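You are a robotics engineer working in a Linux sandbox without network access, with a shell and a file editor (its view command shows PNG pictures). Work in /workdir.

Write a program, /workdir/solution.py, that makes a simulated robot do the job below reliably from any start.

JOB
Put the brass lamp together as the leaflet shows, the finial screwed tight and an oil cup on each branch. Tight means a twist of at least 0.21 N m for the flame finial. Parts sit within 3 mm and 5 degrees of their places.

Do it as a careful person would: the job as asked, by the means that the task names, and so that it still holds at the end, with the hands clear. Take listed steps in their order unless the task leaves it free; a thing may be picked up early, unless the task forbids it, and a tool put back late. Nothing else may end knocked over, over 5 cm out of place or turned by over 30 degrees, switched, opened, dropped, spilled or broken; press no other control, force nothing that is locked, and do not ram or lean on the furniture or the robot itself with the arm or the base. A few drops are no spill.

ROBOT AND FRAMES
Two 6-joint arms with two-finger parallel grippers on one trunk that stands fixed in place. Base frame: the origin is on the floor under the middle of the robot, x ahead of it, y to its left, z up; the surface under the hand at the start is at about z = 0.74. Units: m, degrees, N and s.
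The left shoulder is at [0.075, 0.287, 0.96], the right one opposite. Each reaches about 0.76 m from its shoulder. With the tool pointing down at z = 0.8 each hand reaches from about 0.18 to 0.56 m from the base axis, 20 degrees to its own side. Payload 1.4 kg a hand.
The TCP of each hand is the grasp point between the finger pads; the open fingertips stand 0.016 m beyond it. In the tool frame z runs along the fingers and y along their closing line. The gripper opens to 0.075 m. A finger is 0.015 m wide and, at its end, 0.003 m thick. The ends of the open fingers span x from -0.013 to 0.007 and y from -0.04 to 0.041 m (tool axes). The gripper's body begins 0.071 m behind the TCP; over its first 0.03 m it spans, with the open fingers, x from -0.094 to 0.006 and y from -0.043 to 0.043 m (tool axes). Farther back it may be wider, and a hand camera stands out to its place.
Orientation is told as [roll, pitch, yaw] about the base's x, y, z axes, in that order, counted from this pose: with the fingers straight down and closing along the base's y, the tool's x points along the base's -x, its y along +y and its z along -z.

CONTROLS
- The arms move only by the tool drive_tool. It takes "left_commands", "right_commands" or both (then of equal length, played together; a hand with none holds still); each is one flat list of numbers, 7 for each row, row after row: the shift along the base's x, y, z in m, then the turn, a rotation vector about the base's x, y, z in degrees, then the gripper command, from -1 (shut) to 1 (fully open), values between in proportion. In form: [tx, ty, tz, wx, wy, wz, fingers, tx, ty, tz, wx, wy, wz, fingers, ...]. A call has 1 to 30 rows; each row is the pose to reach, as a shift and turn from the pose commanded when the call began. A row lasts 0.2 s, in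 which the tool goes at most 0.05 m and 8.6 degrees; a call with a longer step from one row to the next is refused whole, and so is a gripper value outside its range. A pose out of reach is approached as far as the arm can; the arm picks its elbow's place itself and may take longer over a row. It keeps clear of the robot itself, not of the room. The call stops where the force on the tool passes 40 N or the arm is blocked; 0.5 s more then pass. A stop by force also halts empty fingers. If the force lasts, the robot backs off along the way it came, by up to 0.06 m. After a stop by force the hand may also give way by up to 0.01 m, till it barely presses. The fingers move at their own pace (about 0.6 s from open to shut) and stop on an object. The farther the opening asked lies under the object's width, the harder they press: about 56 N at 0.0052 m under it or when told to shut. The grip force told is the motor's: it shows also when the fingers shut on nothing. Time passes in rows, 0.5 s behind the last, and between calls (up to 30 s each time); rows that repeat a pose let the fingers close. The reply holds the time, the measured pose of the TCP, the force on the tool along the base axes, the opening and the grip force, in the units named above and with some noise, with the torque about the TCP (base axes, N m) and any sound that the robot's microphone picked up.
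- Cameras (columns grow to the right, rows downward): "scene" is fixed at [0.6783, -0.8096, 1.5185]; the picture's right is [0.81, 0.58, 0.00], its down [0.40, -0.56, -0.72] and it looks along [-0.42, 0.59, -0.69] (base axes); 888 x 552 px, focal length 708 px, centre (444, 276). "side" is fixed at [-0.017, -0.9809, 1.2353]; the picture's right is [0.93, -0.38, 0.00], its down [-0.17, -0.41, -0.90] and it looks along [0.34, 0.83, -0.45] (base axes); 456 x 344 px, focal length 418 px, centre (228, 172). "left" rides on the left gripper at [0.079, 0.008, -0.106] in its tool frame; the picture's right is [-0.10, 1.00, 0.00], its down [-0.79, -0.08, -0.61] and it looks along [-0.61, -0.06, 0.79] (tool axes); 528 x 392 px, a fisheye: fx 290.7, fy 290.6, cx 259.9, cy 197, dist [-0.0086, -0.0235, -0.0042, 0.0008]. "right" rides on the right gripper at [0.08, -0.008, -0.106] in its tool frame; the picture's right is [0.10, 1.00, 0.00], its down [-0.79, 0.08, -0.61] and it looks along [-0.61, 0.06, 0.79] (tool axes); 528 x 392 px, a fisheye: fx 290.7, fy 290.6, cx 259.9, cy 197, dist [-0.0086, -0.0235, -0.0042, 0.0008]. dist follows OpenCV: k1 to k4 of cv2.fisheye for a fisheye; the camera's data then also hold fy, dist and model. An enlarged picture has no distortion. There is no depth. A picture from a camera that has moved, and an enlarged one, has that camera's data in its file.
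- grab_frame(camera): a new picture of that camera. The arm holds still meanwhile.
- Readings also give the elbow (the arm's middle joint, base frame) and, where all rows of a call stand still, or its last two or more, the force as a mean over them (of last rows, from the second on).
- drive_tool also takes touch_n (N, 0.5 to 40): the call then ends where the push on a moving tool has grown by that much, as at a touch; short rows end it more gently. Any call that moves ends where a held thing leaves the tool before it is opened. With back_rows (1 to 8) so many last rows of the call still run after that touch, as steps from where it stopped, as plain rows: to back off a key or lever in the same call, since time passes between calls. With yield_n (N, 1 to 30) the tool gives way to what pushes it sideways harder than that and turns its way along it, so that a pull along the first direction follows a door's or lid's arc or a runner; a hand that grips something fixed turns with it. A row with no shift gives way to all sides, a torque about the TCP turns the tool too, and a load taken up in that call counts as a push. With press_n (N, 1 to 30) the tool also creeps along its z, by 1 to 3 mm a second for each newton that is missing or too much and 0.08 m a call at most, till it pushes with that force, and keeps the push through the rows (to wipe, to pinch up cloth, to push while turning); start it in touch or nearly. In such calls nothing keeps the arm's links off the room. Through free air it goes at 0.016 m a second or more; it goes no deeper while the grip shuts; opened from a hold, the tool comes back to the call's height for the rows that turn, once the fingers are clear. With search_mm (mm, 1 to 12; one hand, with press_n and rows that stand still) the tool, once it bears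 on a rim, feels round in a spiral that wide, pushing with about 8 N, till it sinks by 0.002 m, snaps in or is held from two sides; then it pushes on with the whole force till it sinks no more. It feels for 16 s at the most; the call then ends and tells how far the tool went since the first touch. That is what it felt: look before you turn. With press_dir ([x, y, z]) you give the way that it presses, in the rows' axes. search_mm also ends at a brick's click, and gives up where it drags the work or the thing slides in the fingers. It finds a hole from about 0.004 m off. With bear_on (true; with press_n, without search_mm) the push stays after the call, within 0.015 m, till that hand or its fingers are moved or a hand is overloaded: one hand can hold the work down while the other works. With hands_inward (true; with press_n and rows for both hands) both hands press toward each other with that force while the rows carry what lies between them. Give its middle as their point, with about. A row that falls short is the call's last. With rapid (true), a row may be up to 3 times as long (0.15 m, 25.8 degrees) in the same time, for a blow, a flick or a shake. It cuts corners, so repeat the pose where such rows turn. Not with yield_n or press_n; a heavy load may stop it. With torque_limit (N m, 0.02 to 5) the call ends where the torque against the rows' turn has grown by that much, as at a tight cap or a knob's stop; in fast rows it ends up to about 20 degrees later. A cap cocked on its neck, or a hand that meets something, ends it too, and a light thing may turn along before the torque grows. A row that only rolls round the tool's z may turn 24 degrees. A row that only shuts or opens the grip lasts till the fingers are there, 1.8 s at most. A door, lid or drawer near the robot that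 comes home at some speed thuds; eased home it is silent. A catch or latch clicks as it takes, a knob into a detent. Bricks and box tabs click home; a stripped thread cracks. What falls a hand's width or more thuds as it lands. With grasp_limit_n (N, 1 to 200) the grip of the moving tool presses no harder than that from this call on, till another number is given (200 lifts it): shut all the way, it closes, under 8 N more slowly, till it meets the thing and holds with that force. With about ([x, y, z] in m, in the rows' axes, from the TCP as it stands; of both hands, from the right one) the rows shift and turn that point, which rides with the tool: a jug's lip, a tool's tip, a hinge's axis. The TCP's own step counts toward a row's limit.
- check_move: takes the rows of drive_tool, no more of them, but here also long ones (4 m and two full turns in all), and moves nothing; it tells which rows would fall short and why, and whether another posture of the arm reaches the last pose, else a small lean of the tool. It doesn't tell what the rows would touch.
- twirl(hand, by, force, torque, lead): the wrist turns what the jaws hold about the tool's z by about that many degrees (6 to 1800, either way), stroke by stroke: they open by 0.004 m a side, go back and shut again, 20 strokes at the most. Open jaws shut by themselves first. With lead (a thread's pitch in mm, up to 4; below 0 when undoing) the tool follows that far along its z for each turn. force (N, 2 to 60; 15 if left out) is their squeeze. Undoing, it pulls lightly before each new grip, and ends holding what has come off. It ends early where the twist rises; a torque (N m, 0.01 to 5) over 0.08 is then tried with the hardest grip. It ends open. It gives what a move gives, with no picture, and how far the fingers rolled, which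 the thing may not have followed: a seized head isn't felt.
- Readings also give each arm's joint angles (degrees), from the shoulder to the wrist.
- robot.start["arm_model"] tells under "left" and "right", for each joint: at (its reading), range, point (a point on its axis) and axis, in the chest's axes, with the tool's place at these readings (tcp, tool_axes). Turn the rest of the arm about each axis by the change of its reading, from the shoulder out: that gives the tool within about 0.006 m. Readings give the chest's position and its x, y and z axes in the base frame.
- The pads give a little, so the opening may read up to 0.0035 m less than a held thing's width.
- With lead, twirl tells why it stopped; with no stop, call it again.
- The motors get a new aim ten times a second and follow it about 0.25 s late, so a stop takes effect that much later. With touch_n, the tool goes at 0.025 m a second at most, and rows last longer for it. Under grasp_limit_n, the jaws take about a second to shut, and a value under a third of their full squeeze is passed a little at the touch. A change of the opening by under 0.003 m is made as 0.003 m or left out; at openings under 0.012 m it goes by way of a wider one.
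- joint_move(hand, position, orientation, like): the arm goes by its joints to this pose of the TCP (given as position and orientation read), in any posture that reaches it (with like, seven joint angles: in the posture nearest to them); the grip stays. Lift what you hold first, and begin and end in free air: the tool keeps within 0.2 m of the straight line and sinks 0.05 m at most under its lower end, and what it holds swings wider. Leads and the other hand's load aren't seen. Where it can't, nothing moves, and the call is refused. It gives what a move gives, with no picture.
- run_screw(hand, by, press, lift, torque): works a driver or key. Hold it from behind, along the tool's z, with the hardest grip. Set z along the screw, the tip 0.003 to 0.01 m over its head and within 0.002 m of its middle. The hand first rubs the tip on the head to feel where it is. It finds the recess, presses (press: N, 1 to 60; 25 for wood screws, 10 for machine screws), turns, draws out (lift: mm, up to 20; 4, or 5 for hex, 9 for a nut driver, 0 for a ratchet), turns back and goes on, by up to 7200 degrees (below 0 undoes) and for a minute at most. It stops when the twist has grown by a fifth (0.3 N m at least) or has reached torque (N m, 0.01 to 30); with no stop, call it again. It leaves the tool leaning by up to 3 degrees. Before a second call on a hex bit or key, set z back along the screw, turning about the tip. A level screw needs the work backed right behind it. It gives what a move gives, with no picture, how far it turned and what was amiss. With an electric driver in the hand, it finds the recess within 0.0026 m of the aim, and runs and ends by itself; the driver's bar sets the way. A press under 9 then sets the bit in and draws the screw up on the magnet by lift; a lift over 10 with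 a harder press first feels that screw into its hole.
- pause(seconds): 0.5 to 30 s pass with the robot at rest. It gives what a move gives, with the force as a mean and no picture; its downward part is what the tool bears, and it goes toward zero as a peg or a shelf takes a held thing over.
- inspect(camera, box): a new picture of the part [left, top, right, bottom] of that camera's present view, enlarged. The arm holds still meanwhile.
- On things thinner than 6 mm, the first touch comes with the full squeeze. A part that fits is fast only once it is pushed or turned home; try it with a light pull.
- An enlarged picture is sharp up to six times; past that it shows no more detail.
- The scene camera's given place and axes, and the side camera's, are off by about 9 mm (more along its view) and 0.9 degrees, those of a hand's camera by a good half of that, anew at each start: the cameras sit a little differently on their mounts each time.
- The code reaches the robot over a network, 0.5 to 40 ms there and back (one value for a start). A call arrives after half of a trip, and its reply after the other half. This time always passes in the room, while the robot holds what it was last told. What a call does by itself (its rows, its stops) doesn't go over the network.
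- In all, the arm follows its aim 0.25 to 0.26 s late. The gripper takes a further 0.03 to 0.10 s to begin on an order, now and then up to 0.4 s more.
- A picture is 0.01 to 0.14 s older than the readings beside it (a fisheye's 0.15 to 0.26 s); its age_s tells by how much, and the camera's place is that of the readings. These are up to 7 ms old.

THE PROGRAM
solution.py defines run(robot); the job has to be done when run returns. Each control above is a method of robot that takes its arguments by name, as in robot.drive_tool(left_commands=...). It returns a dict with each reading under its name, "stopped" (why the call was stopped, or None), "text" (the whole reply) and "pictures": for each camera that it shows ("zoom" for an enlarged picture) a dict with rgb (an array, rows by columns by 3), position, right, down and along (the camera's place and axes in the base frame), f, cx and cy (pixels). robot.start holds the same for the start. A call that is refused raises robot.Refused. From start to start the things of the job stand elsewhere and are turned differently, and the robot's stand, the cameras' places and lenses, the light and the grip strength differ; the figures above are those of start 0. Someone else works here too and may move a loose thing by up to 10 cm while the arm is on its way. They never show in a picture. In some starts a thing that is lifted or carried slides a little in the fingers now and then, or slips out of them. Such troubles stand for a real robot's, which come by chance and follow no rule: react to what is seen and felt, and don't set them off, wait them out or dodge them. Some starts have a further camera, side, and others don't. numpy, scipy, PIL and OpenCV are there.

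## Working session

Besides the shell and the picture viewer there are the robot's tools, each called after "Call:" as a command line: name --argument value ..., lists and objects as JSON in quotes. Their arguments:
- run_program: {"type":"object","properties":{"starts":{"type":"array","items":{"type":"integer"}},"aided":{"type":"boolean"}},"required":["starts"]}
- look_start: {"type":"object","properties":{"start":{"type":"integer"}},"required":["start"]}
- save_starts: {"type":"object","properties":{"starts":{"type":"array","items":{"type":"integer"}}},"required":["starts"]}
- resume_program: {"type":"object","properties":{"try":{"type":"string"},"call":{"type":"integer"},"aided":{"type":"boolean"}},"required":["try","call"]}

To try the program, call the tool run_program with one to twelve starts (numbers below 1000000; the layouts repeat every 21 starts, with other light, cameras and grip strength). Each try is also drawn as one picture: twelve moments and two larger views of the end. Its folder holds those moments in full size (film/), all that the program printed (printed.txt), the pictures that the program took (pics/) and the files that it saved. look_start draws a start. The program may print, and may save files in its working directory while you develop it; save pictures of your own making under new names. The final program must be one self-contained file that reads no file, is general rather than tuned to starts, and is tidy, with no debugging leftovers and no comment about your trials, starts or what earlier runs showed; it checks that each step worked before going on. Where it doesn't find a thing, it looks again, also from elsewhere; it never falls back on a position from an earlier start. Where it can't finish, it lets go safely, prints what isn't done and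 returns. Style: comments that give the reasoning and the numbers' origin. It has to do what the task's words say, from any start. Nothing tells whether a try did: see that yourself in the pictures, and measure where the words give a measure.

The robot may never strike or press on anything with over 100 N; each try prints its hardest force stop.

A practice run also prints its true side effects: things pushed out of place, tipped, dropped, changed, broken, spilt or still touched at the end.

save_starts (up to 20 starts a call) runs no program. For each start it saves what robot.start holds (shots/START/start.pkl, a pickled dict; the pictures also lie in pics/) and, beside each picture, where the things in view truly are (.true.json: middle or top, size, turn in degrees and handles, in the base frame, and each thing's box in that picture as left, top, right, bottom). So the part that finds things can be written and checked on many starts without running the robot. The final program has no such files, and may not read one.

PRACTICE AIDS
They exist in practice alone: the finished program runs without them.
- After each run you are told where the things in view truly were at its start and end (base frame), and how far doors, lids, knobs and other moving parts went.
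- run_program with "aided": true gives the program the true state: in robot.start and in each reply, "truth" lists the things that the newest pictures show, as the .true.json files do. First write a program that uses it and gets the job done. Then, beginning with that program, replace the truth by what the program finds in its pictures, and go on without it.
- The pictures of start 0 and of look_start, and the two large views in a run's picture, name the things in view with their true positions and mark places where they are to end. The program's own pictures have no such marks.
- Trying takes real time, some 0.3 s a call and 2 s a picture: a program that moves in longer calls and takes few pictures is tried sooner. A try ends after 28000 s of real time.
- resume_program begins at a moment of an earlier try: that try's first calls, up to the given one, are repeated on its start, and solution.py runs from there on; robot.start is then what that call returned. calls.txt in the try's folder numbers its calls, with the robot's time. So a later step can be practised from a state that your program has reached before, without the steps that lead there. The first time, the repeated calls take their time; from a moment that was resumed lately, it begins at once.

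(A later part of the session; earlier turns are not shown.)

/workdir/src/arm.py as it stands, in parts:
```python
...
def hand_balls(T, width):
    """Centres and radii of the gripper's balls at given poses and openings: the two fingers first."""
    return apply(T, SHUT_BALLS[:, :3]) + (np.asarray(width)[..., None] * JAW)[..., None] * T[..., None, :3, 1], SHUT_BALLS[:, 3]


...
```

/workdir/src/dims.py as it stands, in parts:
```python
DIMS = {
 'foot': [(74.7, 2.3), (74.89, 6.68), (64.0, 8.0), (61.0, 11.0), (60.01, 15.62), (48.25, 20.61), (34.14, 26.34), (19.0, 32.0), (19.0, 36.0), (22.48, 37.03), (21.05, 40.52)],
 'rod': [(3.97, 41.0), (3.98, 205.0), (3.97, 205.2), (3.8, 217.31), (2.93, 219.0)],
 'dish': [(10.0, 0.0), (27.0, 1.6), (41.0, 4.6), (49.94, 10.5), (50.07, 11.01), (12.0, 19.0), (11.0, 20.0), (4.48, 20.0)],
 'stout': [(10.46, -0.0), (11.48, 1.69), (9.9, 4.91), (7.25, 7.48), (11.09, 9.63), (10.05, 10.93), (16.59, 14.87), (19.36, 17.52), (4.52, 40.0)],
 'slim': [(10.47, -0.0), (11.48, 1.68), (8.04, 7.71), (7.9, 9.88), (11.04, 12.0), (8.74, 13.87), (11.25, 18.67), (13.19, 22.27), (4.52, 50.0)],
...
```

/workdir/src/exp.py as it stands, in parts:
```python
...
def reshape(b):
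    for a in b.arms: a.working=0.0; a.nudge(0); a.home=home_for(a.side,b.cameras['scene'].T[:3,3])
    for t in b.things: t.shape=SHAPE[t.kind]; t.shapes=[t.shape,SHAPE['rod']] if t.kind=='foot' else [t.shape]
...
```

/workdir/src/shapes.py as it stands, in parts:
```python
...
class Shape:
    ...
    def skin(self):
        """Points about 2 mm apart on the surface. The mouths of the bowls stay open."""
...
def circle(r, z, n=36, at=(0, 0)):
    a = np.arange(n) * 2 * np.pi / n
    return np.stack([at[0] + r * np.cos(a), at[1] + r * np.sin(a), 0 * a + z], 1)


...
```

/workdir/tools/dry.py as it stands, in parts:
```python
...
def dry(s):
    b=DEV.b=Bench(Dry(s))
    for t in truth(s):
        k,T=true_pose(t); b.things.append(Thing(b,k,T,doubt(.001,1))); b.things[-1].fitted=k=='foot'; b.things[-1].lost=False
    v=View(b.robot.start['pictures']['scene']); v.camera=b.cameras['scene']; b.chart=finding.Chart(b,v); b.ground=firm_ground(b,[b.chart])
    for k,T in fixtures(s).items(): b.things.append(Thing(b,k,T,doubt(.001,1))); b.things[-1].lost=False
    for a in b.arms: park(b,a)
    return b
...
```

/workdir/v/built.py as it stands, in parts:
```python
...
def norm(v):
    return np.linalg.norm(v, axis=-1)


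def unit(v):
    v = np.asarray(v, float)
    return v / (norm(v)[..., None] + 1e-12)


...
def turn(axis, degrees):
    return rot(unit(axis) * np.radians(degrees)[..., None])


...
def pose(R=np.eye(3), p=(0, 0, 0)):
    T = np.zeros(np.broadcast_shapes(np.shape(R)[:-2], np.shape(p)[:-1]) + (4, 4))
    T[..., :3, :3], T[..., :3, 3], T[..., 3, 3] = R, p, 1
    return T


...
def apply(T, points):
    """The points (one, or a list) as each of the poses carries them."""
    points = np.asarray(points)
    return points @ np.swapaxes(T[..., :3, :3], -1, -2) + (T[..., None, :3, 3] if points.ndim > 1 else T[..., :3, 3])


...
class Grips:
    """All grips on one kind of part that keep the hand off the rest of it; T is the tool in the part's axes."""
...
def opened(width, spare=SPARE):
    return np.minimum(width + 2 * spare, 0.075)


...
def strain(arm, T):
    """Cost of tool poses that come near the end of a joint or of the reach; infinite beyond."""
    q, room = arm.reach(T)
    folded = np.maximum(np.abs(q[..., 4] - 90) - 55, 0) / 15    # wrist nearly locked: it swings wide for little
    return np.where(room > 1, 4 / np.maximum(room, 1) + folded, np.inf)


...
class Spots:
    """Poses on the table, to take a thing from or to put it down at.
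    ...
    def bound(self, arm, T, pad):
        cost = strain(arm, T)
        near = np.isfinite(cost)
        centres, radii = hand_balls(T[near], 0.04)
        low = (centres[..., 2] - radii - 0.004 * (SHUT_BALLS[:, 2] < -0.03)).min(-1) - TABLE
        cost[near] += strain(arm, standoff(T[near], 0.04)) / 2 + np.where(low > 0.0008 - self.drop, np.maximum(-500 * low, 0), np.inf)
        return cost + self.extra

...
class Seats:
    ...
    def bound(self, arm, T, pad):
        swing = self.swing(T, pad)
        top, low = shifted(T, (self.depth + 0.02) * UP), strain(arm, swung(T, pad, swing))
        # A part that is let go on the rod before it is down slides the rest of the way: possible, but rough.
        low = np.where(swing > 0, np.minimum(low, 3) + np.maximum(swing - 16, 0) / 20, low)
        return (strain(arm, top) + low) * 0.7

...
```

```bash
cd /workdir; cat src/arm.py src/kin.py
```

```text
from edges import *


# --- The arms ------------------------------------------------------------------------------------------------

# N, going by how far each part bends the arm
WEIGHT = {'dish': 1.8, 'stout': 1.45, 'ring': 3.0, 'slim': 1.2, 'branch': 1.0, 'bowl': 1.9, 'bead': 0.65, 'finial': 0.8, 'cup': 0.7}


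def finger_balls():
    """Balls that fill one finger, as x, y, z, radius in m, with y counted from the middle of the shut jaws."""
    cuts = np.array(DIMS['finger'])[::-1]
    balls = []
    for z in (14.8, 12.5, 9.5, 6, 2, -3, -9, -16, -24, -33, -43, -53):
        front, back, gap, thick = (np.interp(z, cuts[:, 0], cuts[:, k]) for k in range(1, 5))
        r = thick / 2
        count = int((front - back - 2 * r) / max(3, 1.6 * r)) + 2
        balls += [(x, gap + r, z, r) for x in np.linspace(front - r, back + r, count)]
    return np.array(balls) / 1000


FINGER_BALLS = finger_balls()
# The rails and the motor of the gripper, then the camera on its stalk; the task gives the outer measures.
PALM_BALLS = np.array([(x, y, -72, 15) for x in (-81, -56, -31, -6) for y in (-35, -12, 12, 35)]
                      + [(-44, 0, z, 36) for z in (-108, -138, -168)] + [(-82, 0, -105, 20)]
                      + [(x, 0, -117, 10) for x in (0, 16, 32, 48, 64)] + [(85, 0, -115, 20)]) / 1000
TIPS = np.tile(FINGER_BALLS[:, 2] > -0.03, 2)
SHUT_BALLS = np.vstack([FINGER_BALLS, FINGER_BALLS * [1, -1, 1, 1], PALM_BALLS])
JAW = np.r_[np.repeat([0.5, -0.5], len(FINGER_BALLS)), np.zeros(len(PALM_BALLS))]


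def hand_balls(T, width):
    """Centres and radii of the gripper's balls at given poses and openings: the two fingers first."""
    return apply(T, SHUT_BALLS[:, :3]) + (np.asarray(width)[..., None] * JAW)[..., None] * T[..., None, :3, 1], SHUT_BALLS[:, 3]


def link_balls(side, q):
    """Centres and radii of balls round the links, sized from pictures of the robot."""
    _, points, axes = forward(side, q)
    _, shoulder, elbow, knuckle, wrist, _ = np.moveaxis(points, -2, 0)
    balls = [(wrist, 0.042), (wrist - 0.065 * axes[..., 4, :], 0.046), (knuckle, 0.052), (elbow, 0.058)]
    balls += [(elbow + (knuckle - elbow) * t, 0.05) for t in (0.2, 0.4, 0.6, 0.8)]
    balls += [(shoulder + (elbow - shoulder) * t, r) for t, r in ((0, 0.055), (0.27, 0.044), (0.52, 0.042), (0.77, 0.042))]
    return np.stack([c for c, _ in balls], -2), np.array([r for _, r in balls])


def shaded(eye, X, centres, radii):
    """Which of the points the balls hide from the eye."""
    ray, C = X - eye, centres - eye
    t = np.clip(ray @ C.T / (ray * ray).sum(1)[:, None], 0, 1)
    return (norm(ray[:, None] * t[..., None] - C) < radii).any(1)


def home_for(side, eye):
    """A place to wait at, over the rod's height and out to the arm's own side, that hides little from the eye."""
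    s, homes = -MIRROR[side], []
    work = np.array([(x, y, TABLE + z) for x in np.arange(0.33, 0.72, 0.04) for y in np.arange(-0.45, 0.46, 0.04)
                     for z in np.arange(0, 0.01 + 0.2 * (np.hypot(x - 0.48, y) < 0.1), 0.03)])
    for x, y, z, azimuth, tilt in ((0.29, 0.47, 1.02, 35, 25), (0.3, 0.47, 1.2, 35, 60), (0.08, 0.58, 1.02, 88, 25),
                                   (0.25, 0.52, 1.3, 50, 85)):
        T = pose(tilted(azimuth * s, tilt), [x, y * s, z])
        hidden = shaded(eye, work, *hand_balls(T, 0.075)) | shaded(eye, work, *link_balls(side, inverse(side, T)[0]))
        homes.append((hidden.mean() + 0.015 * len(homes), T))
    return min(homes, key=lambda home: home[0])[1]


def between(poses, shift, degrees):
    """The way from the first pose through the others, in steps of at most that shift (m) and turn."""
    rows = []
    for here, ahead in zip(poses, poses[1:]):
        step = difference(ahead, here)
        count = int(max(norm(step[:3]) / shift, np.degrees(norm(step[3:])) / degrees)) + 1
        rows += [nudged(here, step * k / count) for k in range(1, count + 1)]
    return rows


class Arm:
    """One arm: its motion, and its true tool pose T as the filter's correction of the reading."""
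    # Doubts of the joints' zeros, of the gripper's seat on the wrist, and of the sag and play that change as
    # the arm moves. The task puts the whole at some millimetres and 2 to 6 degrees.
    ZEROS, SEAT, PLAY = np.radians(0.8), doubt(0.004, 3), doubt(0.001, 0.25)
    # Degrees by which each link is measured to trail its aim. In the first joint, which no weight holds to one
    # side, part of that is backlash: the readings do not show it, though it is 2.5 mm at the tool.
    FRICTION, BACKLASH = np.array([0.27, 0.23, 0.23, 0.22, 0.16, 0.15]), 0.15
    STIFFNESS = np.radians([80, 80, 80, 10, 10, 10])    # N m a degree, measured: 3 N bend the arm by 0.02 m
    SAG = np.array([0.5, 0.7, 0.7, 1.5, 1.2, 0.8])      # the most degrees that this leaves unexplained

    def __init__(self, bench, side):
        self.bench, self.side = bench, side
        self.index, self.errors = bench.belief.enrol(self, 18), np.zeros(18)
        self.loose = slice(self.index.stop - 6, self.index.stop)
        self.mistrust(1)
        self.read = self.command = read_pose(bench.robot.start, side)
        self.swivel = inverse(side, self.read)[0][0]
        self.note(bench.robot.start)
        self.opening, self.sag, self.working = self.width, np.zeros(6), 0.0
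        self.held = self.pad = self.span = None
        self.home = home_for(side, np.array(bench.robot.start['pictures']['scene']['position']))
        self.lens = View(bench.robot.start['pictures'][side])
        self.camera = Frame(bench.belief, self.lens.read, doubt(0.0045, 0.3), self)

    def basis(self, q):
        """How each of the errors moves the tool at these joint angles."""
        T, points, axes = forward(self.side, q)
        return np.hstack([np.vstack([np.cross(axes, T[:3, 3] - points).T, axes.T]),
                          np.kron(np.eye(2), T[:3, :3]), np.eye(6)])

    def nudge(self, x):
        self.errors = self.errors + x
        self.zeros, self.seat = np.degrees(self.errors[:6]), nudged(np.eye(4), self.errors[6:12])
        self.T = self.posed(self.q)

    def motion(self, at):
        J = np.zeros((6, len(self.bench.belief.cov)))
        J[:, self.index] = lever(at - self.T[:3, 3]) @ self.slopes
        return J

    def mistrust(self, share):
        """Add a share of the doubt that there is about the arm's errors at the start."""
        blocks = np.eye(6) * self.ZEROS ** 2, self.SEAT, self.PLAY
        self.bench.belief.cov[self.index, self.index] += share * sum(np.kron(np.diag(k), C) for k, C in zip(np.eye(3), blocks))

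    def loosen(self, cov):
        self.bench.belief.cov[self.loose, self.loose] += cov

    def note(self, reply):
        """Take in a reading. What was learned of the sag and play fades over about 0.1 m or 30 degrees."""
        self.width, self.force = reply[self.side + '_grip_width'], np.array(reply[self.side + '_contact_force'])
        self.twist = reply[self.side + '_ft_torque'][2]
        self.q = inverse(self.side, read_pose(reply, self.side))[0]
        self.q[0] = self.swivel = np.clip(self.swivel, self.q[0] - self.BACKLASH, self.q[0] + self.BACKLASH)
        before, self.read = self.read, forward(self.side, self.q)[0]
        self.slopes = self.basis(self.q)
        moved = difference(self.read, before)
        moved = norm(moved[:3]) / 0.1 + norm(moved[3:]) / 0.5
        kept = np.exp(-moved)
        self.bench.belief.cov[self.loose] *= kept
        self.bench.belief.cov[:, self.loose] *= kept
        backlash = self.slopes[:, 0] * np.radians(self.BACKLASH) * (min(moved / 0.01, 1) * 0.3 + 0.5 * (1 - kept))
        self.loosen((1 - kept ** 2) * self.PLAY + np.outer(backlash, backlash))
        self.nudge(np.r_[np.zeros(12), (kept - 1) * self.errors[12:]])

    def reach(self, T):
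        """Joint readings and room left for true tool poses."""
        return inverse(self.side, nudged(T, -self.errors[12:]) @ inv(self.seat), self.zeros)

    def posed(self, q):
        """True tool poses for joint readings."""
        return nudged(forward(self.side, q + self.zeros)[0] @ self.seat, self.errors[12:])

    def balls(self, q=None, width=None):
        """Centres and radii of the balls of the hand and the links, now or at given joint angles."""
        hand = hand_balls(self.T if q is None else self.posed(q), self.width if width is None else width)
        links = link_balls(self.side, self.q if q is None else q)
        return np.concatenate([hand[0], links[0]], -2), np.r_[hand[1], links[1]]

    def droop(self, q):
        """Degrees by which the joints give under the part in the hand, or the twist that it works against."""
        T, points, axes = forward(self.side, q)
        torque = self.working * UP
        if self.holds():
            middle = apply(T @ self.held.frame.local, self.held.shape.centre)
            torque = WEIGHT[self.held.kind] * np.cross(UP, middle[..., None, :] - points)
        return (axes * torque).sum(-1) / self.STIFFNESS

    def unbent(self):
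        """The commanded pose at which the arm would stand as it does, if it touched nothing."""
        return forward(self.side, self.q - self.sag - self.droop(self.q))[0]

    def send(self, rows, **options):
        """One call of the drive, through the poses."""
        bench, steps = self.bench, np.array([difference(T, self.command) for T in rows])
        grip = np.full(len(rows), np.clip(self.opening / 0.0375 - 1, -1, 1))
        order = {self.side + '_commands': np.column_stack([steps[:, :3], np.degrees(steps[:, 3:]), grip]).ravel().tolist()}
        # A row that falls short would move the commanded pose without a word, so the robot is asked first.
        if np.abs(steps).max() > 0.005 and any('short' in key for key in bench.call('check_move', **order)):
            log('SHORT', bench.robot.last['text'], len(rows), self.q, inverse(self.side, rows[-1]))  # DEV
            raise Trouble(f'the {self.side} arm would fall short')
        reply = bench.call('drive_tool', **order, **options)
        for arm in bench.arms:
            arm.note(reply)
        self.command = self.unbent() if reply['stopped'] else rows[-1]
        if reply['stopped']:
            raise Trouble(f'the {self.side} arm was stopped: {reply["stopped"]}')

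    def play(self, poses, **options):
        """Command the poses in turn, in rows that keep within 0.05 m and 8.6 degrees, and come to rest:
        the arm trails by 0.25 s, and a picture may be as much older than its readings."""
        rows = between([self.command, *poses], 0.045, 7.5)
        rows += rows[-1:] * 2
        while rows:
            turns = [norm(difference(T, self.command)[3:]) for T in rows[:30]]
            count = np.argmax(np.append(turns, np.inf) > 2.5)
            self.send(rows[:count], **options)
            rows = rows[count:]
        for _ in range(2):
            behind = difference(self.unbent(), self.command)
            if norm(behind[:3]) < 0.025 and norm(behind[3:]) < 0.12:
                return
            log('astray', self.side, behind * 1000, self.force, self.q)  # DEV
            self.send([self.command] * 5)
        raise Trouble(f'the {self.side} arm is held up')

    def steer(self, q, free=True):
        """Go through the postures, each joint aimed ahead by its friction and above by its sag.

        The sag is learned only in free air; in touch, what the tool falls short by tells the push."""
        way = np.clip(np.diff(q, axis=0, prepend=[self.q]) / 0.15, -1, 1)
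        aims = q - self.sag - self.droop(q) + self.FRICTION * way
        aims[:, 2] = np.maximum(aims[:, 2], 23)     # the elbow is straight at 14 degrees
        for swivel in q[:, 0]:
            self.swivel = np.clip(self.swivel, swivel - self.BACKLASH, swivel + self.BACKLASH)
        self.play(forward(self.side, aims)[0])
        if free:
            behind = self.q - aims[-1] - self.droop(self.q)
            DEV.bend(self, behind, way[-1], len(q))  # DEV
            trust = (0.8 if len(q) > 4 else 0.4) * (np.abs(way[-1]) == 1)
            self.sag += trust * (behind + self.FRICTION * way[-1] - self.sag)
            self.sag = np.clip(np.clip(self.sag, behind - 2 * self.FRICTION, behind + 2 * self.FRICTION), -self.SAG, self.SAG)

    def follow(self, poses, pace=0.015, free=True):
        """Go straight from one true pose to the next, at most pace (m) in a row."""
        q, room = self.reach(np.array(between([self.T, *poses], pace, 330 * pace)))
        if room.min() < min(-1, room[0]):
            raise Trouble(f'a pose is out of the {self.side} arm\'s reach')
        self.steer(q, free)

    def settle(self, T, within, tries=4):
        """Go to a pose close by, and again if the tool is not within so many m of it.

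        A tool that stays well off touches something: what it falls short by is then no sag to be learned."""
        sag, misses = self.sag.copy(), [np.inf]
        for _ in range(tries):
            error = difference(T, self.T)
            if norm(error[:3]) < within and norm(error[3:]) < 0.008 + within * 4:
                return
            self.follow([T])
            misses.append(norm(difference(T, self.T)[:3]))
            if misses[-1] > max(0.003, 0.75 * misses[-2]):
                self.sag = sag
                log('      blocked', difference(T, self.T) * 1000, self.force)  # DEV
                return
            log('      settle', difference(T, self.T) * 1000, self.sag * 10)  # DEV

    def holds(self):
        """Whether the fingers still stand about as far apart as when they took the thing."""
        return self.held is not None and self.width > 0.6 * self.span

    def slipped(self, cov):
        """Allow for the held part having moved round the pinch."""
        J = lever(self.held.T[:3, 3] - apply(self.T, self.pad))
        self.held.frame.loosen(J @ cov @ J.T)

    def relax(self):
        """Stop pushing: aim the arm at where it is."""
        self.working = 0.0
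        self.steer(self.q[None], free=False)

    def grip(self, opening, force=None):
        """Set the opening; with a force, shut on a thing."""
        if opening and self.holds():
            raise Trouble(f'the {self.side} hand is not free')
        self.opening = opening
        self.play([self.command], **({'grasp_limit_n': force} if force else {}))
import copy
from collections import Counter
from contextlib import contextmanager, suppress
from functools import partial
from itertools import product

import cv2
import numpy as np
from scipy.spatial import ConvexHull, cKDTree
from scipy.spatial.transform import Rotation

TABLE = 0.74                        # height of the table top, from the task
UP = np.array([0.0, 0.0, 1.0])
DOWN = np.diag([-1.0, 1.0, -1.0])   # the tool's axes at orientation [0, 0, 0]
SIDES = ('left', 'right')


class Trouble(Exception):
    """A step did not work out. The caller may try it another way."""


# --- Poses: 4 x 4 matrices, alone or in stacks ---------------------------------------------------------------

def norm(v):
    return np.linalg.norm(v, axis=-1)


def unit(v):
    v = np.asarray(v, float)
    return v / (norm(v)[..., None] + 1e-12)


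def rot(v):
    """Rotation matrix of a rotation vector in radians."""
    v = np.asarray(v, float)
    a = np.sqrt((v * v).sum(-1))[..., None, None] + 1e-9
    K = np.zeros(v.shape + (3,))
    K[..., [2, 0, 1], [1, 2, 0]], K[..., [1, 2, 0], [2, 0, 1]] = v, -v
    return np.eye(3) + np.sin(a) / a * K + (1 - np.cos(a)) / (a * a) * (K @ K)


def rotvec(R):
    return Rotation.from_matrix(R).as_rotvec()


def turn(axis, degrees):
    return rot(unit(axis) * np.radians(degrees)[..., None])


def angle(a, b):
    """Degrees between two directions."""
    return np.degrees(np.arccos(np.clip((unit(a) * unit(b)).sum(-1), -1, 1)))


def heading(v):
    return np.degrees(np.arctan2(v[..., 1], v[..., 0]))


def pose(R=np.eye(3), p=(0, 0, 0)):
    T = np.zeros(np.broadcast_shapes(np.shape(R)[:-2], np.shape(p)[:-1]) + (4, 4))
    T[..., :3, :3], T[..., :3, 3], T[..., 3, 3] = R, p, 1
    return T


def inv(T):
    back = np.swapaxes(T[..., :3, :3], -1, -2)
    return pose(back, -(back @ T[..., :3, 3:])[..., 0])


def apply(T, points):
    """The points (one, or a list) as each of the poses carries them."""
    points = np.asarray(points)
    return points @ np.swapaxes(T[..., :3, :3], -1, -2) + (T[..., None, :3, 3] if points.ndim > 1 else T[..., :3, 3])


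def shifted(T, by):
    return pose(T[..., :3, :3], T[..., :3, 3] + by)


def about(point, R):
    """The turn R about a point."""
    return pose(R, point - R @ point)


def tilted(azimuth, tilt):
    """The tool leaning by tilt from straight down, its fingers toward azimuth and its camera underneath."""
    return turn(UP, azimuth) @ turn([0, -1, 0], tilt) @ DOWN


# --- The arms' geometry, in closed form: lengths and joint ranges as robot.start['arm_model'] gives them -----

SHOULDER = {'left': np.array([0.06, 0.3, 0.96]), 'right': np.array([0.06, -0.3, 0.96])}
MIRROR = {'left': -1.0, 'right': 1.0}
UPPER, FORE, FORE_BEND, WRIST = 0.264, 0.2523, np.radians(13.76), 0.074
STRETCH = UPPER + FORE - 0.004              # any straighter, the elbow hunts and the tool with it by a centimetre
TCP = np.array([0.044, 0.0, 0.1663])        # from the wrist's middle, in tool axes
Q_LOW = np.array([-148, -88, 2, -88, 2, -118.0])
Q_HIGH = np.array([173, 118, 175, 88, 178, 118.0])


def forward(side, q):
    """For six joint angles: the tool's pose, a point on each joint's axis, and these axes."""
    s = MIRROR[side]
    a = np.moveaxis(np.radians(q), -1, 0)[..., None]
    out = np.cos(a[0]) * [1, 0, 0] + np.sin(a[0]) * [0, s, 0]
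    across = np.cross(UP, out)

    def link(pitch):
        return out * np.sin(pitch) + UP * np.cos(pitch)

    shoulder = SHOULDER[side] + 0.02 * out
    elbow = shoulder + UPPER * link(a[1])
    knuckle = elbow + FORE * link(a[1] + a[2] - FORE_BEND)
    u, w = link(a[1] + a[2] + a[3]), link(a[1] + a[2] + a[3] + np.pi / 2)
    wrist = knuckle + WRIST * u
    z = u * np.sin(a[4]) + s * across * np.cos(a[4])
    x = w * np.cos(a[5]) + s * np.cross(z, w) * np.sin(a[5])
    R = np.stack([x, np.cross(z, x), z], -1)
    return (pose(R, wrist + R @ TCP), np.stack([SHOULDER[side] + 0 * out, shoulder, elbow, knuckle, wrist, wrist], -2),
            np.stack([s * UP + 0 * out, across, across, across, s * w, s * z], -2))


def inverse(side, T, zeros=0.0):
    """Joint readings for a tool pose, and the room left: degrees to a joint's end or mm to the usable stretch."""
    s = MIRROR[side]
    R = T[..., :3, :3]
    W = T[..., :3, 3] - R @ TCP - SHOULDER[side]
    out = unit(W * [1, 1, 0])
    x, z = R[..., 0], R[..., 2]
    sideways = np.arcsin(np.clip((z * np.cross(UP, out)).sum(-1), -1, 1))
    pitch = np.arctan2((z * out).sum(-1), z[..., 2])
    pitch = np.where(pitch < -np.pi / 3, pitch + 2 * np.pi, pitch)
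    w = out * np.cos(pitch)[..., None] - UP * np.sin(pitch)[..., None]
    roll = np.arctan2((x * np.cross(z, w)).sum(-1), (x * w).sum(-1))
    r, v = norm(W[..., :2]) - 0.02 - WRIST * np.sin(pitch), W[..., 2] - WRIST * np.cos(pitch)
    span = np.hypot(r, v)
    bend = np.arccos(np.clip((span ** 2 - UPPER ** 2 - FORE ** 2) / (2 * UPPER * FORE), -1, 1))
    lift = np.arctan2(r, v) - np.arctan2(FORE * np.sin(bend), UPPER + FORE * np.cos(bend))
    q = np.degrees(np.stack([s * np.arctan2(W[..., 1], W[..., 0]), lift, bend + FORE_BEND,
                             pitch - lift - bend - FORE_BEND, np.pi / 2 - s * sideways, s * roll], -1)) - zeros
    return q, np.minimum(np.minimum(q - Q_LOW, Q_HIGH - q).min(-1), (STRETCH - span) * 1000)


def read_pose(reply, side):
    R = Rotation.from_euler('xyz', reply[side + '_orientation'], degrees=True).as_matrix() @ DOWN
    return pose(R, reply[side + '_position'])
```

```bash
cd /workdir/tools; cat > t16.py <<'E'
from dry import *
DEV.on=False
b=dry(18)
t=[t for t in b.things if t.kind=='branch'][1]
g=Grips.of('branch')
mid=np.round((apply(g.T,[0,0,0])+ (g.T[:,:3,:3]@g.pad[...,None])[...,0])*1000,1)
keys=np.array([str(m)+str(np.round(np.abs(T[:3,1]),2)) for m,T in zip(mid+0.0,g.T)])
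arm=b.arms[1]
picks=t.T@g.T
st=strain(arm,picks); 
c,r=hand_balls(picks,0.04); low=(c[...,2]-r-0.004*(SHUT_BALLS[:,2]<-0.03)).min(-1)-TABLE
bd=Spots(t.T).bound(arm,picks,None)
for k in dict.fromkeys(keys):
    m=keys==k
    ok=m&np.isfinite(st)
    print(k,m.sum(),'reach',ok.sum(),'best low',np.round(low[ok].max()*1000,1) if ok.any() else None,'finite',np.isfinite(bd[m]).sum(), 'height',round((apply(t.T,mid[m][0]/1000)[2]-TABLE)*1000,1))
print(DIMS['finger']); print(RESTS['branch'])
E
OMP_NUM_THREADS=1 python3 t16.py; cd ..; cat src/models.py src/dims.py
```

```text
[3.5 0.  9. ][0. 1. 0.] 249 reach 25 best low -44.5 finite 0 height 6.3
[20.  0. 26.][0. 1. 0.] 232 reach 27 best low -44.6 finite 0 height 7.3
[45.   0.   7.5][0. 1. 0.] 193 reach 30 best low -42.3 finite 0 height 8.8
[60.   0.  20.5][0. 1. 0.] 251 reach 30 best low -41.4 finite 0 height 9.7
[ 0.   0.  -8.5][1. 0. 0.] 82 reach 10 best low -0.7 finite 0 height 6.1
[60.   0.  20.5][1.  0.  0.2] 32 reach 0 best low None finite 0 height 9.7
[(16.0, 4.79, -4.66, 0.0, 1.8, 1.8), (14.4, 6.33, -6.33, -0.24, 2.72, 2.31), (-12.92, 6.59, -30.9, 0.69, 6.58, 4.0), (-35.0, 6.9, -52.97, 1.97, 14.29, 6.0), (-56.0, 8.22, -85.0, 2.88, 20.8, 10.0)]
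[((0.06, 1, 0), 6.6), ((0.06, -1, 0), 6.6), ((-0.36, 0, 0.93), 17), ((0.06, 0, 1), 17)]
from shapes import *
from dims import DIMS


def mirrored(half, height):
    return list(half) + [(r, height - z) for r, z in half[::-1]]


def bore(s, r, height):
    return s.edge(circle(r, height, 24), HOLE).edge(circle(r, 0, 24), HOLE, -1)


def build(name, d):
    s = Shape(PLAIN if name in ('rod', 'finger') else BRASS)
    if name == 'foot':
        s.lathe(d, n=48).edge(circle(*d[-1]), CREASE)
    elif name == 'rod':
        s.lathe(d, n=24)
    elif name == 'dish':
        bore(s.lathe(d[:5], n=48).lathe([(d[5][0], 9), *d[5:7]]), d[7][0], 20).edge(circle(*d[4], 48), CREASE)
        s.mouth = d[4][1] / 1000
    elif name in ('stout', 'slim'):
        h = 40 if name == 'stout' else 50
        bore(s.lathe(mirrored(d[:-1], h)), d[-1][0], h)
    elif name == 'bead':
        bore(s.lathe(mirrored(d[:-1], 14)[:4] + mirrored(d[:-1], 14)[5:]), d[-1][0], 14)
    elif name == 'ring':
        (R, h), (r0, r1), (w, b) = d
        bore(s.lathe([(R, 0), (R, h)], n=48), b, h).edge(circle(R, h, 48), CREASE)
        for k in range(4):
            s.edge(np.array([[r0, -w, h], [r1, -w, h], [r1, w, h], [r0, w, h]]) @ turn(UP, 90 * k).T, HOLE)
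    elif name == 'bowl':
        bore(lobed(s, d[2:4], d[:2]).lathe([(d[4][0], 16), *d[4:6]]), d[6][0], 26)
    elif name == 'cup':
        lobed(s.lathe(d[:4], n=24), d[5:7], d[3:5]).edge(circle(d[7][0], 0, 24), HOLE, -1)
    elif name == 'finial':
        s.lathe(d[:6]).edge(circle(d[12][0], 0, 24), HOLE, -1)
        t, c = d[11]
        s.piece([[sx * (w - k), sy * (t - c + k), z - k * (i == 4)] for i, (w, z) in enumerate(d[6:11])
                 for k in (0, c) for sx in (-1, 1) for sy in (-1, 1)])
    elif name == 'branch':
        (a, b, depth), (x0, x1, w, h), (r,) = d[:3]
        s.piece(rounded_box((-a, -b, -depth), (a, b, 0), 1.2)).piece(rounded_box((x0, -w, 0), (x1, w, h), 1.5))
        joints = [s.points(ball(r) + [x, 0, z]) for x, z in d[3:11]]
        s.hulls += [np.concatenate(pair) for pair in zip(joints, joints[1:])]
        at = (d[11][0], 0)
        s.lathe(d[12:15], at, 24).lathe([(d[15][0], d[14][1]), *d[15:17]], at, 16)
        x, z, r, t = d[17]
        s.solid = len(s.hulls)      # the thin eye in the bend is there to see, but it does not stop the fingers
        s.piece([circle(r, y, 16)[:, [0, 2, 1]] + [x, 0, z] for y in (-t, t)])
    elif name == 'finger':
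        cuts = [s.points([[front, gap, z], [back, gap, z], [back, gap + u, z], [front, gap + t, z]])
                for z, front, back, gap, t, u in d]
        s.hulls += [np.concatenate(pair) for pair in zip(cuts, cuts[1:])]
    return s.finish()


def flipped(shape):
    """The mirror image across the plane y = 0."""
    s = Shape(shape.kind)
    s.pts, s.hulls = shape.pts * [1, -1, 1], shape.hulls
    return s.finish()


SHAPE = {name: build(name, d) for name, d in DIMS.items()}
SHAPE['thumb'] = flipped(SHAPE['finger'])
SHAPE['tip'] = Shape(PLAIN).lathe([(4.0, 185), *DIMS['rod'][2:]], n=24).finish()
# Two things that are only in the way: the wooden block, and the leaflet, an A3 sheet that leans back by 30 degrees.
SHAPE['block'] = Shape(PLAIN).piece(rounded_box((-47.5, -95, 0), (47.5, 95, 18), 0.3)).finish()
SHAPE['leaflet'] = Shape(PLAIN).piece(rounded_box((0, -210, 4), (4, 210, 301), 0.3) @ turn([0, 1, 0], 30).T).finish()
SHAPE['palm'] = Shape(PLAIN).piece(rounded_box((-100, -62, -85), (12, 62, -50), 1)).finish()


def jaws(width):
    """Both fingers at an opening, as one shape."""
    s = Shape(PLAIN)
    for sign in (1, -1):
        s.hulls += [len(s.pts) + h for h in SHAPE['finger'].hulls]
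        s.pts = np.vstack([s.pts, (SHAPE['finger'].pts + [0, width / 2, 0]) * [1, sign, 1]])
    return s.finish()
DIMS = {
 'foot': [(74.7, 2.3), (74.89, 6.68), (64.0, 8.0), (61.0, 11.0), (60.01, 15.62), (48.25, 20.61), (34.14, 26.34), (19.0, 32.0), (19.0, 36.0), (22.48, 37.03), (21.05, 40.52)],
 'rod': [(3.97, 41.0), (3.98, 205.0), (3.97, 205.2), (3.8, 217.31), (2.93, 219.0)],
 'dish': [(10.0, 0.0), (27.0, 1.6), (41.0, 4.6), (49.94, 10.5), (50.07, 11.01), (12.0, 19.0), (11.0, 20.0), (4.48, 20.0)],
 'stout': [(10.46, -0.0), (11.48, 1.69), (9.9, 4.91), (7.25, 7.48), (11.09, 9.63), (10.05, 10.93), (16.59, 14.87), (19.36, 17.52), (4.52, 40.0)],
 'slim': [(10.47, -0.0), (11.48, 1.68), (8.04, 7.71), (7.9, 9.88), (11.04, 12.0), (8.74, 13.87), (11.25, 18.67), (13.19, 22.27), (4.52, 50.0)],
 'ring': [(28.99, 18.0), (12.14, 24.8), (4.83, 4.52)],
 'bead': [(9.88, 0.0), (13.37, 1.97), (14.94, 5.01), (14.91, 7.0), (4.56, 14.0)],
 'bowl': [(12.0, 0.0), (30.8, 3.0), (8.7, 42.5, 42.4, 38.8, 37.6, 37.2), (16.3, 51.7, 51.4, 45.1, 43.3, 43.3), (12.0, 25.0), (11.0, 26.0), (4.46, 26.0)],
 'cup': [(11.61, 0.0), (12.21, 0.61), (8.72, 6.55), (8.38, 10.02), (15.78, 12.91), (16.14, 18.5, 19.59, 18.91, 18.99, 17.5), (28.0, 25.07, 24.86, 22.39, 21.48, 21.6), (3.8, 0.0)],
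 'finial': [(11.65, -0.0), (13.06, 1.35), (12.85, 9.94), (7.67, 14.34), (6.08, 16.29), (5.88, 20.66), (6.5, 19.21), (15.14, 29.41), (15.51, 33.55), (10.54, 45.83), (0.83, 58.39), (3.0, 0.6), (4.47, 0.0)],
 'branch': [(5.91, 4.39, 16.0), (-3.83, 9.8, 5.78, 16.44), (4.98,), (3.87, 14.08), (10.59, 25.03), (15.86, 26.89), (26.6, 25.51), (36.23, 8.67), (45.08, 7.28), (54.52, 8.06), (59.06, 13.95), (59.91,), (6.0, 16.71), (9.93, 19.62), (9.95, 21.72), (3.97, 28.61), (2.6, 30.66), (19.79, 15.34, 6.99, 1.42)],
 'finger': [(16.0, 4.79, -4.66, 0.0, 1.8, 1.8), (14.4, 6.33, -6.33, -0.24, 2.72, 2.31), (-12.92, 6.59, -30.9, 0.69, 6.58, 4.0), (-35.0, 6.9, -52.97, 1.97, 14.29, 6.0), (-56.0, 8.22, -85.0, 2.88, 20.8, 10.0)],
}
```

```bash
cd /workdir/tools; cat > t17.py <<'E'
from dry import *
kind='branch'
tree=cKDTree(SHAPE[kind].skin())
for middle, across, width, cost in PINCHES[kind][4:]:
    first = unit(np.cross(across, UP if abs(across[2]) < 0.9 else [1, 0, 0]))
    ahead = turn(across, np.arange(0, 360, 10)) @ first
    R = np.vstack([np.stack([np.cross(y, ahead), y + 0 * ahead, ahead], -1) for y in np.outer([1, -1], across)])
    down=np.abs(R[:,1,2])>0.8
    print(middle,np.round(across,2),width)
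    for pad, more in PADS[1:]:
        T = pose(R, (middle - R @ pad) / 1000)[down]
        shut=tree.query(hand_balls(T, width / 1000 + 0.0025)[0], distance_upper_bound=0.04)[0] - SHUT_BALLS[:, 3]
        out=[np.round(np.sort(shut[:, :len(TIPS)].min(1))[[-1,len(T)//2]]*1000,1)]
        for sp in (0.009,0.006,0.004):
            wide=tree.query(hand_balls(T @ COMING, opened(width / 1000,sp))[0], distance_upper_bound=0.04)[0] - SHUT_BALLS[:, 3]
            out.append(np.round(np.sort(wide.min((0,2)))[[-1,len(T)//2]]*1000,1))
        print('    ',pad,*out)
E
OMP_NUM_THREADS=1 python3 t17.py; cd ..; sed -n 1,200p src/shapes.py | grep -n "solid\|def " 
```

```text
(0, 0, -8.5) [1. 0. 0.] 11.8
     (0, 0, 8) [ 1.2 -0.2] [6.7 5.4] [4.4 2.6] [3.2 0.8]
     (0.5, 0, 10.3) [ 1.2 -0.4] [6.9 5.7] [4.7 2.8] [3.6 1. ]
     (1, 0, 12) [1.1 0.2] [7.2 5.7] [5.1 3.1] [3.8 1.5]
(60, 0, 20.5) [1. 0. 0.] 20
     (0, 0, 8) [1.6 0.3] [ 0.1 -0.7] [1.6 0. ] [ 2. -0.]
     (0.5, 0, 10.3) [1.4 0.8] [ 0.6 -0.4] [1.9 0.5] [2.3 0.7]
     (1, 0, 12) [1.4 1.1] [1.1 0.1] [2.4 1.1] [2.8 1. ]
(60, 0, 20.5) [1.  0.  0.2] 20
     (0, 0, 8) [ 0.1 -1. ] [-0.4 -1.2] [-0.7 -1.2] [-0.6 -1.2]
     (0.5, 0, 10.3) [ 0.6 -0.5] [-0.4 -0.9] [-0.4 -1.1] [-0.5 -1.1]
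     (1, 0, 12) [ 1.2 -0.3] [-0.3 -1. ] [-0.4 -0.9] [-0.  -0.8]
(60, 0, 20.5) [ 1.   0.  -0.2] 20
     (0, 0, 8) [1.7 1.4] [1.7 0.1] [3.9 2. ] [4.2 3.2]
     (0.5, 0, 10.3) [1.5 1.2] [2.3 0.7] [4.3 2.8] [4.  3.7]
     (1, 0, 12) [1.2 1.1] [2.9 1.5] [4.9 3.5] [3.9 3.8]
(8, 0, 19.3) [ 0.8  0.  -0.5] 11.4
     (0, 0, 8) [-0.4 -1.1] [ 1.2 -0.8] [1.8 0. ] [ 1.3 -0.9]
     (0.5, 0, 10.3) [ 0.3 -1.1] [ 1.7 -0.5] [2.7 0.3] [ 1.7 -0.5]
     (1, 0, 12) [ 0.8 -0.8] [2.3 0.4] [2.9 0.7] [ 2.3 -0.2]
(12.4, 0, 24.4) [ 0.5  0.  -0.9] 12.8
     (0, 0, 8) [-0.4 -1.3] [ 0.7 -1. ] [ 0.3 -1. ] [-0.2 -1. ]
     (0.5, 0, 10.3) [-0.2 -1. ] [ 1.6 -0.9] [ 0.7 -0.8] [ 0.5 -0.9]
     (1, 0, 12) [ 0.2 -0.8] [ 2.  -0.8] [ 1.3 -0.6] [ 1.2 -0.9]
(20.4, 0, 25) [0.1 0.  1. ] 12.7
     (0, 0, 8) [-0.5 -1.2] [ 1.4 -1.3] [ 0.5 -1.2] [-0.1 -1.2]
     (0.5, 0, 10.3) [-0.3 -1.1] [ 2.  -0.8] [ 1.1 -1. ] [ 0.8 -1.1]
     (1, 0, 12) [ 0.8 -0.9] [ 2.5 -0.6] [ 1.9 -0.7] [ 1.3 -0.9]
(24.9, 0, 24.4) [0.5 0.  0.9] 13.2
     (0, 0, 8) [-0.1 -1.1] [ 0.7 -1.2] [ 1.9 -0.6] [ 1.5 -0.8]
     (0.5, 0, 10.3) [ 0.5 -0.8] [ 1.2 -0.9] [ 2.4 -0.6] [ 1.9 -0.6]
     (1, 0, 12) [ 0.9 -0.7] [ 1.9 -0.6] [ 2.9 -0.3] [2.4 0.2]
(31.4, 0, 17.1) [0.9 0.  0.5] 10
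     (0, 0, 8) [ 0.4 -1.1] [ 0.7 -0.8] [ 2.8 -0.3] [ 1.8 -0.8]
     (0.5, 0, 10.3) [ 0.9 -0.8] [ 1.  -0.1] [ 3.5 -0.1] [ 2.5 -0.5]
     (1, 0, 12) [ 1.3 -0.5] [1.1 0.3] [3.9 1. ] [3.1 0.6]
(38.3, 0, 9.5) [0.5 0.  0.9] 12.9
     (0, 0, 8) [ 0.4 -0.8] [-1.  -1.5] [-0.5 -1.4] [ 0.9 -0.5]
     (0.5, 0, 10.3) [ 1.  -0.7] [-0.9 -1.4] [ 0.1 -1. ] [1.3 0.3]
     (1, 0, 12) [ 1.2 -0.2] [-0.9 -1.1] [ 0.5 -0.8] [1.6 0.6]
(44, 0, 8.3) [0. 0. 1.] 12
     (0, 0, 8) [-0.3 -1.2] [ 1.3 -0.3] [-0.4 -1.5] [-0.8 -1.5]
     (0.5, 0, 10.3) [ 0.2 -1.1] [ 1.6 -0.4] [-0.5 -1.3] [-0.6 -1.4]
     (1, 0, 12) [ 0.8 -1. ] [1.9 0.8] [ 0.6 -1.3] [ 0.3 -1.1]
7:    """A solid made of convex pieces, with the sharp edges that show inside its outline."""
9:    def __init__(self, kind=BRASS):
13:        self.mouth, self.solid = np.inf, None
15:    def points(self, mm):
21:    def piece(self, mm):
25:    def lathe(self, profile, at=(0, 0), n=36):
34:    def edge(self, mm, kind, facing=1):
40:    def finish(self):
47:    def bounds(self):
68:    def skin(self):
72:            for h in self.hulls[:self.solid]:
83:    def hides(self, eye, X, margin):
105:    def flat(self, T, size):
121:    def contour(self, view, T, count, ends=False):
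155:def spaced(lengths, step):
163:def circle(r, z, n=36, at=(0, 0)):
168:def ball(r, n=60):
174:def rounded_box(low, high, r):
181:def lobed(shape, levels, floor):
```

```bash
cd /workdir/tools; cat > t18.py <<'E'
from dry import *
kind='branch'
tree=cKDTree(SHAPE[kind].skin())
J=np.array(DIMS['branch'][3:11]); s=np.r_[0,np.cumsum(norm(np.diff(J,axis=0)))]
tips=np.flatnonzero(FINGER_BALLS[:,2]>-0.01); n=len(FINGER_BALLS)
pad=np.array([0.5,0,10.3])
for deg in range(-75,91,15):
    across=turn([0,-1,0],deg)[:,0]; res=[]
    first=np.array([0,1.,0])
    # camera underneath: tilt toward +x of tool
    Rs=[]
    for sy in (1,-1):
        y=sy*across; R0=np.stack([np.cross(y,first),y,first],-1)
        Rs+=[R0@turn([0,-1,0],t) for t in (10,25)]
    R=np.array(Rs)
    for u in np.arange(0,s[-1],1.0):
        m=np.array([np.interp(u,s,J[:,0]),0,np.interp(u,s,J[:,1])])
        T=pose(R,(m-R@pad)/1000)
        ws=np.arange(9,36,0.5)
        c,r=hand_balls(T[None],ws[:,None]/1000)
        d=tree.query(c,distance_upper_bound=0.04)[0]-r
        a,b=d[...,:n].min(-1),d[...,n:2*n].min(-1)
        wa,wb=ws[np.argmax(a>0,0)],ws[np.argmax(b>0,0)]
        if max(wa.max(),wb.max())>19: continue
        o=np.minimum(a,b).min(1); 
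        w=(wa+wb).mean()/2
        res.append((round(o.max()*1000,1),np.round(m[[0,2]]+(wa-wb).reshape(2,2).mean(1)@[1,-1]/8*across[[0,2]],1).tolist(),round(w,1),ws[o.argmax()]))
    res.sort(key=lambda r:r[2]-2*r[0]); print(deg,res[:4])
E
OMP_NUM_THREADS=1 python3 t18.py
```

```text
-75 [(np.float64(-1.1), [10.6, 25.4], np.float64(9.8), np.float64(10.0)), (np.float64(-0.8), [42.8, 6.6], np.float64(11.2), np.float64(13.0)), (np.float64(-1.0), [20.1, 27.2], np.float64(10.9), np.float64(13.5)), (np.float64(-0.9), [21.1, 27.2], np.float64(11.1), np.float64(35.5))]
-60 [(np.float64(-1.2), [31.9, 16.2], np.float64(9.0), np.float64(34.5)), (np.float64(-1.3), [30.9, 17.9], np.float64(9.0), np.float64(35.5)), (np.float64(-1.3), [31.4, 17.1], np.float64(9.0), np.float64(24.5)), (np.float64(-0.8), [14.2, 26.9], np.float64(10.1), np.float64(21.5))]
-45 [(np.float64(-0.8), [11.4, 25.7], np.float64(9.7), np.float64(18.5)), (np.float64(-1.2), [30.4, 18.8], np.float64(9.0), np.float64(35.0)), (np.float64(-1.2), [32.9, 14.5], np.float64(9.0), np.float64(21.5)), (np.float64(-1.2), [33.4, 13.6], np.float64(9.0), np.float64(34.0))]
-30 [(np.float64(-0.8), [9.4, 23.6], np.float64(9.5), np.float64(24.0)), (np.float64(-1.1), [27.0, 24.9], np.float64(9.0), np.float64(15.5)), (np.float64(-1.1), [27.5, 24.0], np.float64(9.0), np.float64(32.0)), (np.float64(-1.1), [28.0, 23.1], np.float64(9.0), np.float64(35.5))]
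-15 [(np.float64(-1.1), [32.9, 14.5], np.float64(9.0), np.float64(24.5)), (np.float64(-1.1), [33.9, 12.7], np.float64(9.0), np.float64(20.0)), (np.float64(-1.2), [29.0, 21.4], np.float64(9.0), np.float64(11.5)), (np.float64(-1.2), [29.4, 20.5], np.float64(9.0), np.float64(16.0))]
0 [(np.float64(-1.2), [31.4, 17.1], np.float64(9.0), np.float64(27.0)), (np.float64(-1.0), [30.8, 19.7], np.float64(10.8), np.float64(14.5)), (np.float64(-1.0), [30.5, 21.4], np.float64(12.1), np.float64(21.0)), (np.float64(-0.7), [3.2, 15.8], np.float64(14.4), np.float64(19.0))]
15 [(np.float64(-1.1), [12.6, 25.7], np.float64(9.0), np.float64(34.5)), (np.float64(-1.2), [50.4, 7.7], np.float64(9.0), np.float64(35.5)), (np.float64(-1.2), [51.4, 7.8], np.float64(9.0), np.float64(34.0)), (np.float64(-0.9), [27.9, 25.1], np.float64(11.0), np.float64(13.0))]
30 [(np.float64(1.8), [32.3, 16.4], np.float64(11.2), np.float64(23.0)), (np.float64(1.8), [31.4, 17.0], np.float64(11.5), np.float64(21.0)), (np.float64(1.3), [30.4, 17.6], np.float64(11.5), np.float64(21.0)), (np.float64(1.0), [33.3, 15.8], np.float64(11.9), np.float64(22.5))]
45 [(np.float64(2.5), [33.0, 14.5], np.float64(12.8), np.float64(20.0)), (np.float64(2.4), [32.4, 15.3], np.float64(12.8), np.float64(19.5)), (np.float64(2.5), [32.0, 16.2], np.float64(13.1), np.float64(19.5)), (np.float64(2.5), [31.4, 17.0], np.float64(13.2), np.float64(19.5))]
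60 [(np.float64(-1.3), [3.9, 14.1], np.float64(9.0), np.float64(29.0)), (np.float64(-1.3), [4.4, 14.9], np.float64(9.0), np.float64(30.5)), (np.float64(-1.3), [4.9, 15.8], np.float64(9.0), np.float64(35.5)), (np.float64(-1.3), [5.4, 16.6], np.float64(9.0), np.float64(16.5))]
75 [(np.float64(-1.1), [4.4, 14.9], np.float64(9.0), np.float64(35.0)), (np.float64(-1.3), [3.9, 14.1], np.float64(9.0), np.float64(32.5)), (np.float64(-0.9), [19.5, 27.0], np.float64(10.2), np.float64(18.5)), (np.float64(-0.9), [16.6, 27.5], np.float64(10.3), np.float64(20.0))]
90 [(np.float64(-0.8), [51.4, 7.5], np.float64(9.7), np.float64(26.5)), (np.float64(-0.9), [15.4, 27.1], np.float64(9.6), np.float64(15.0)), (np.float64(-0.8), [52.4, 7.5], np.float64(9.8), np.float64(26.5)), (np.float64(-0.8), [54.4, 7.6], np.float64(9.8), np.float64(10.0))]
```

```bash
cd /workdir/tools; sed -n 40,82p ../src/shapes.py; cat > t19.py <<'E'
from dry import *
S=SHAPE['branch'].skin()*1000
im=np.full((700,1000,3),255,np.uint8)
P=lambda x,z:(int((x+15)*10),int((45-z)*10))
for x,y,z in S: cv2.circle(im,P(x,z),2,(0,0,0),-1)
pad=np.array([0.5,0,10.3])
for middle,across,width,cost in PINCHES['branch'][4:]:
    first=np.array([0,1.,0]); y=np.array(across); R=np.stack([np.cross(y,first),y,first],-1)@turn([0,-1,0],20)
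    T=pose(R,(middle-R@pad)/1000); c,r=hand_balls(T,width/1000+0.0025); col=tuple(int(v) for v in np.random.randint(0,200,3))
    for (x,yy,z),rr in zip(c*1000,r*1000):
        if abs(yy)<5: cv2.circle(im,P(x,z),int(rr*10),col,1)
cv2.imwrite('../v/p.png',im)
E
python3 t19.py
```

```text
    def finish(self):
        self.lines = np.vstack(self.lines) if self.lines else np.zeros((0, 4), int)
        self.centre = (self.pts.min(0) + self.pts.max(0)) / 2
        self.radius = np.linalg.norm(self.pts - self.centre, axis=1).max()
        self.detail = 0.0015 if self.kind == PLAIN else self.radius / 14
        return self

    def bounds(self):
        """Supporting planes of each piece: its own faces where they are few, else an even choice of them."""
        if self.planes is None:
            planes, balls = [], []
            for h in self.hulls:
                P = self.pts[h]
                hull = ConvexHull(P, qhull_options='QJ')
                tri = P[hull.simplices]
                area = np.linalg.norm(np.cross(tri[:, 1] - tri[:, 0], tri[:, 2] - tri[:, 0]), axis=1)
                normals = hull.equations[:, :3]
                chosen, near = [], np.full(len(normals), -1.0)
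                for _ in range(48):
                    chosen.append(normals[np.argmax((1 - near) * area ** 0.25)])
                    near = np.maximum(near, normals @ chosen[-1])
                N = np.array(chosen)
                planes.append(np.column_stack([N, (P @ N.T).max(0)]))
                c = (P.min(0) + P.max(0)) / 2
                balls.append([*c, np.linalg.norm(P - c, axis=1).max()])
            self.planes, self.balls = np.array(planes), np.array(balls)
        return self.planes, self.balls

    def skin(self):
        """Points about 2 mm apart on the surface. The mouths of the bowls stay open."""
        if self.cloud is None:
            step, found = max(0.002, self.radius / 25), []
            for h in self.hulls[:self.solid]:
                hull = ConvexHull(self.pts[h], qhull_options='QJ')
                for corners in self.pts[h][hull.simplices]:
                    if np.abs(corners[:, 2] - self.mouth).max() > 0.0003:
                        n = int(norm(corners - np.roll(corners, 1, 0)).max() / step * 1.5) + 1
                        i, j = np.triu_indices(n + 1)
                        found.append(np.stack([i, j - i, n - j], 1) / n @ corners)
            found = np.vstack(found)
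            self.cloud = found[np.unique(np.rint(found / step), axis=0, return_index=True)[1]]
        return self.cloud
```

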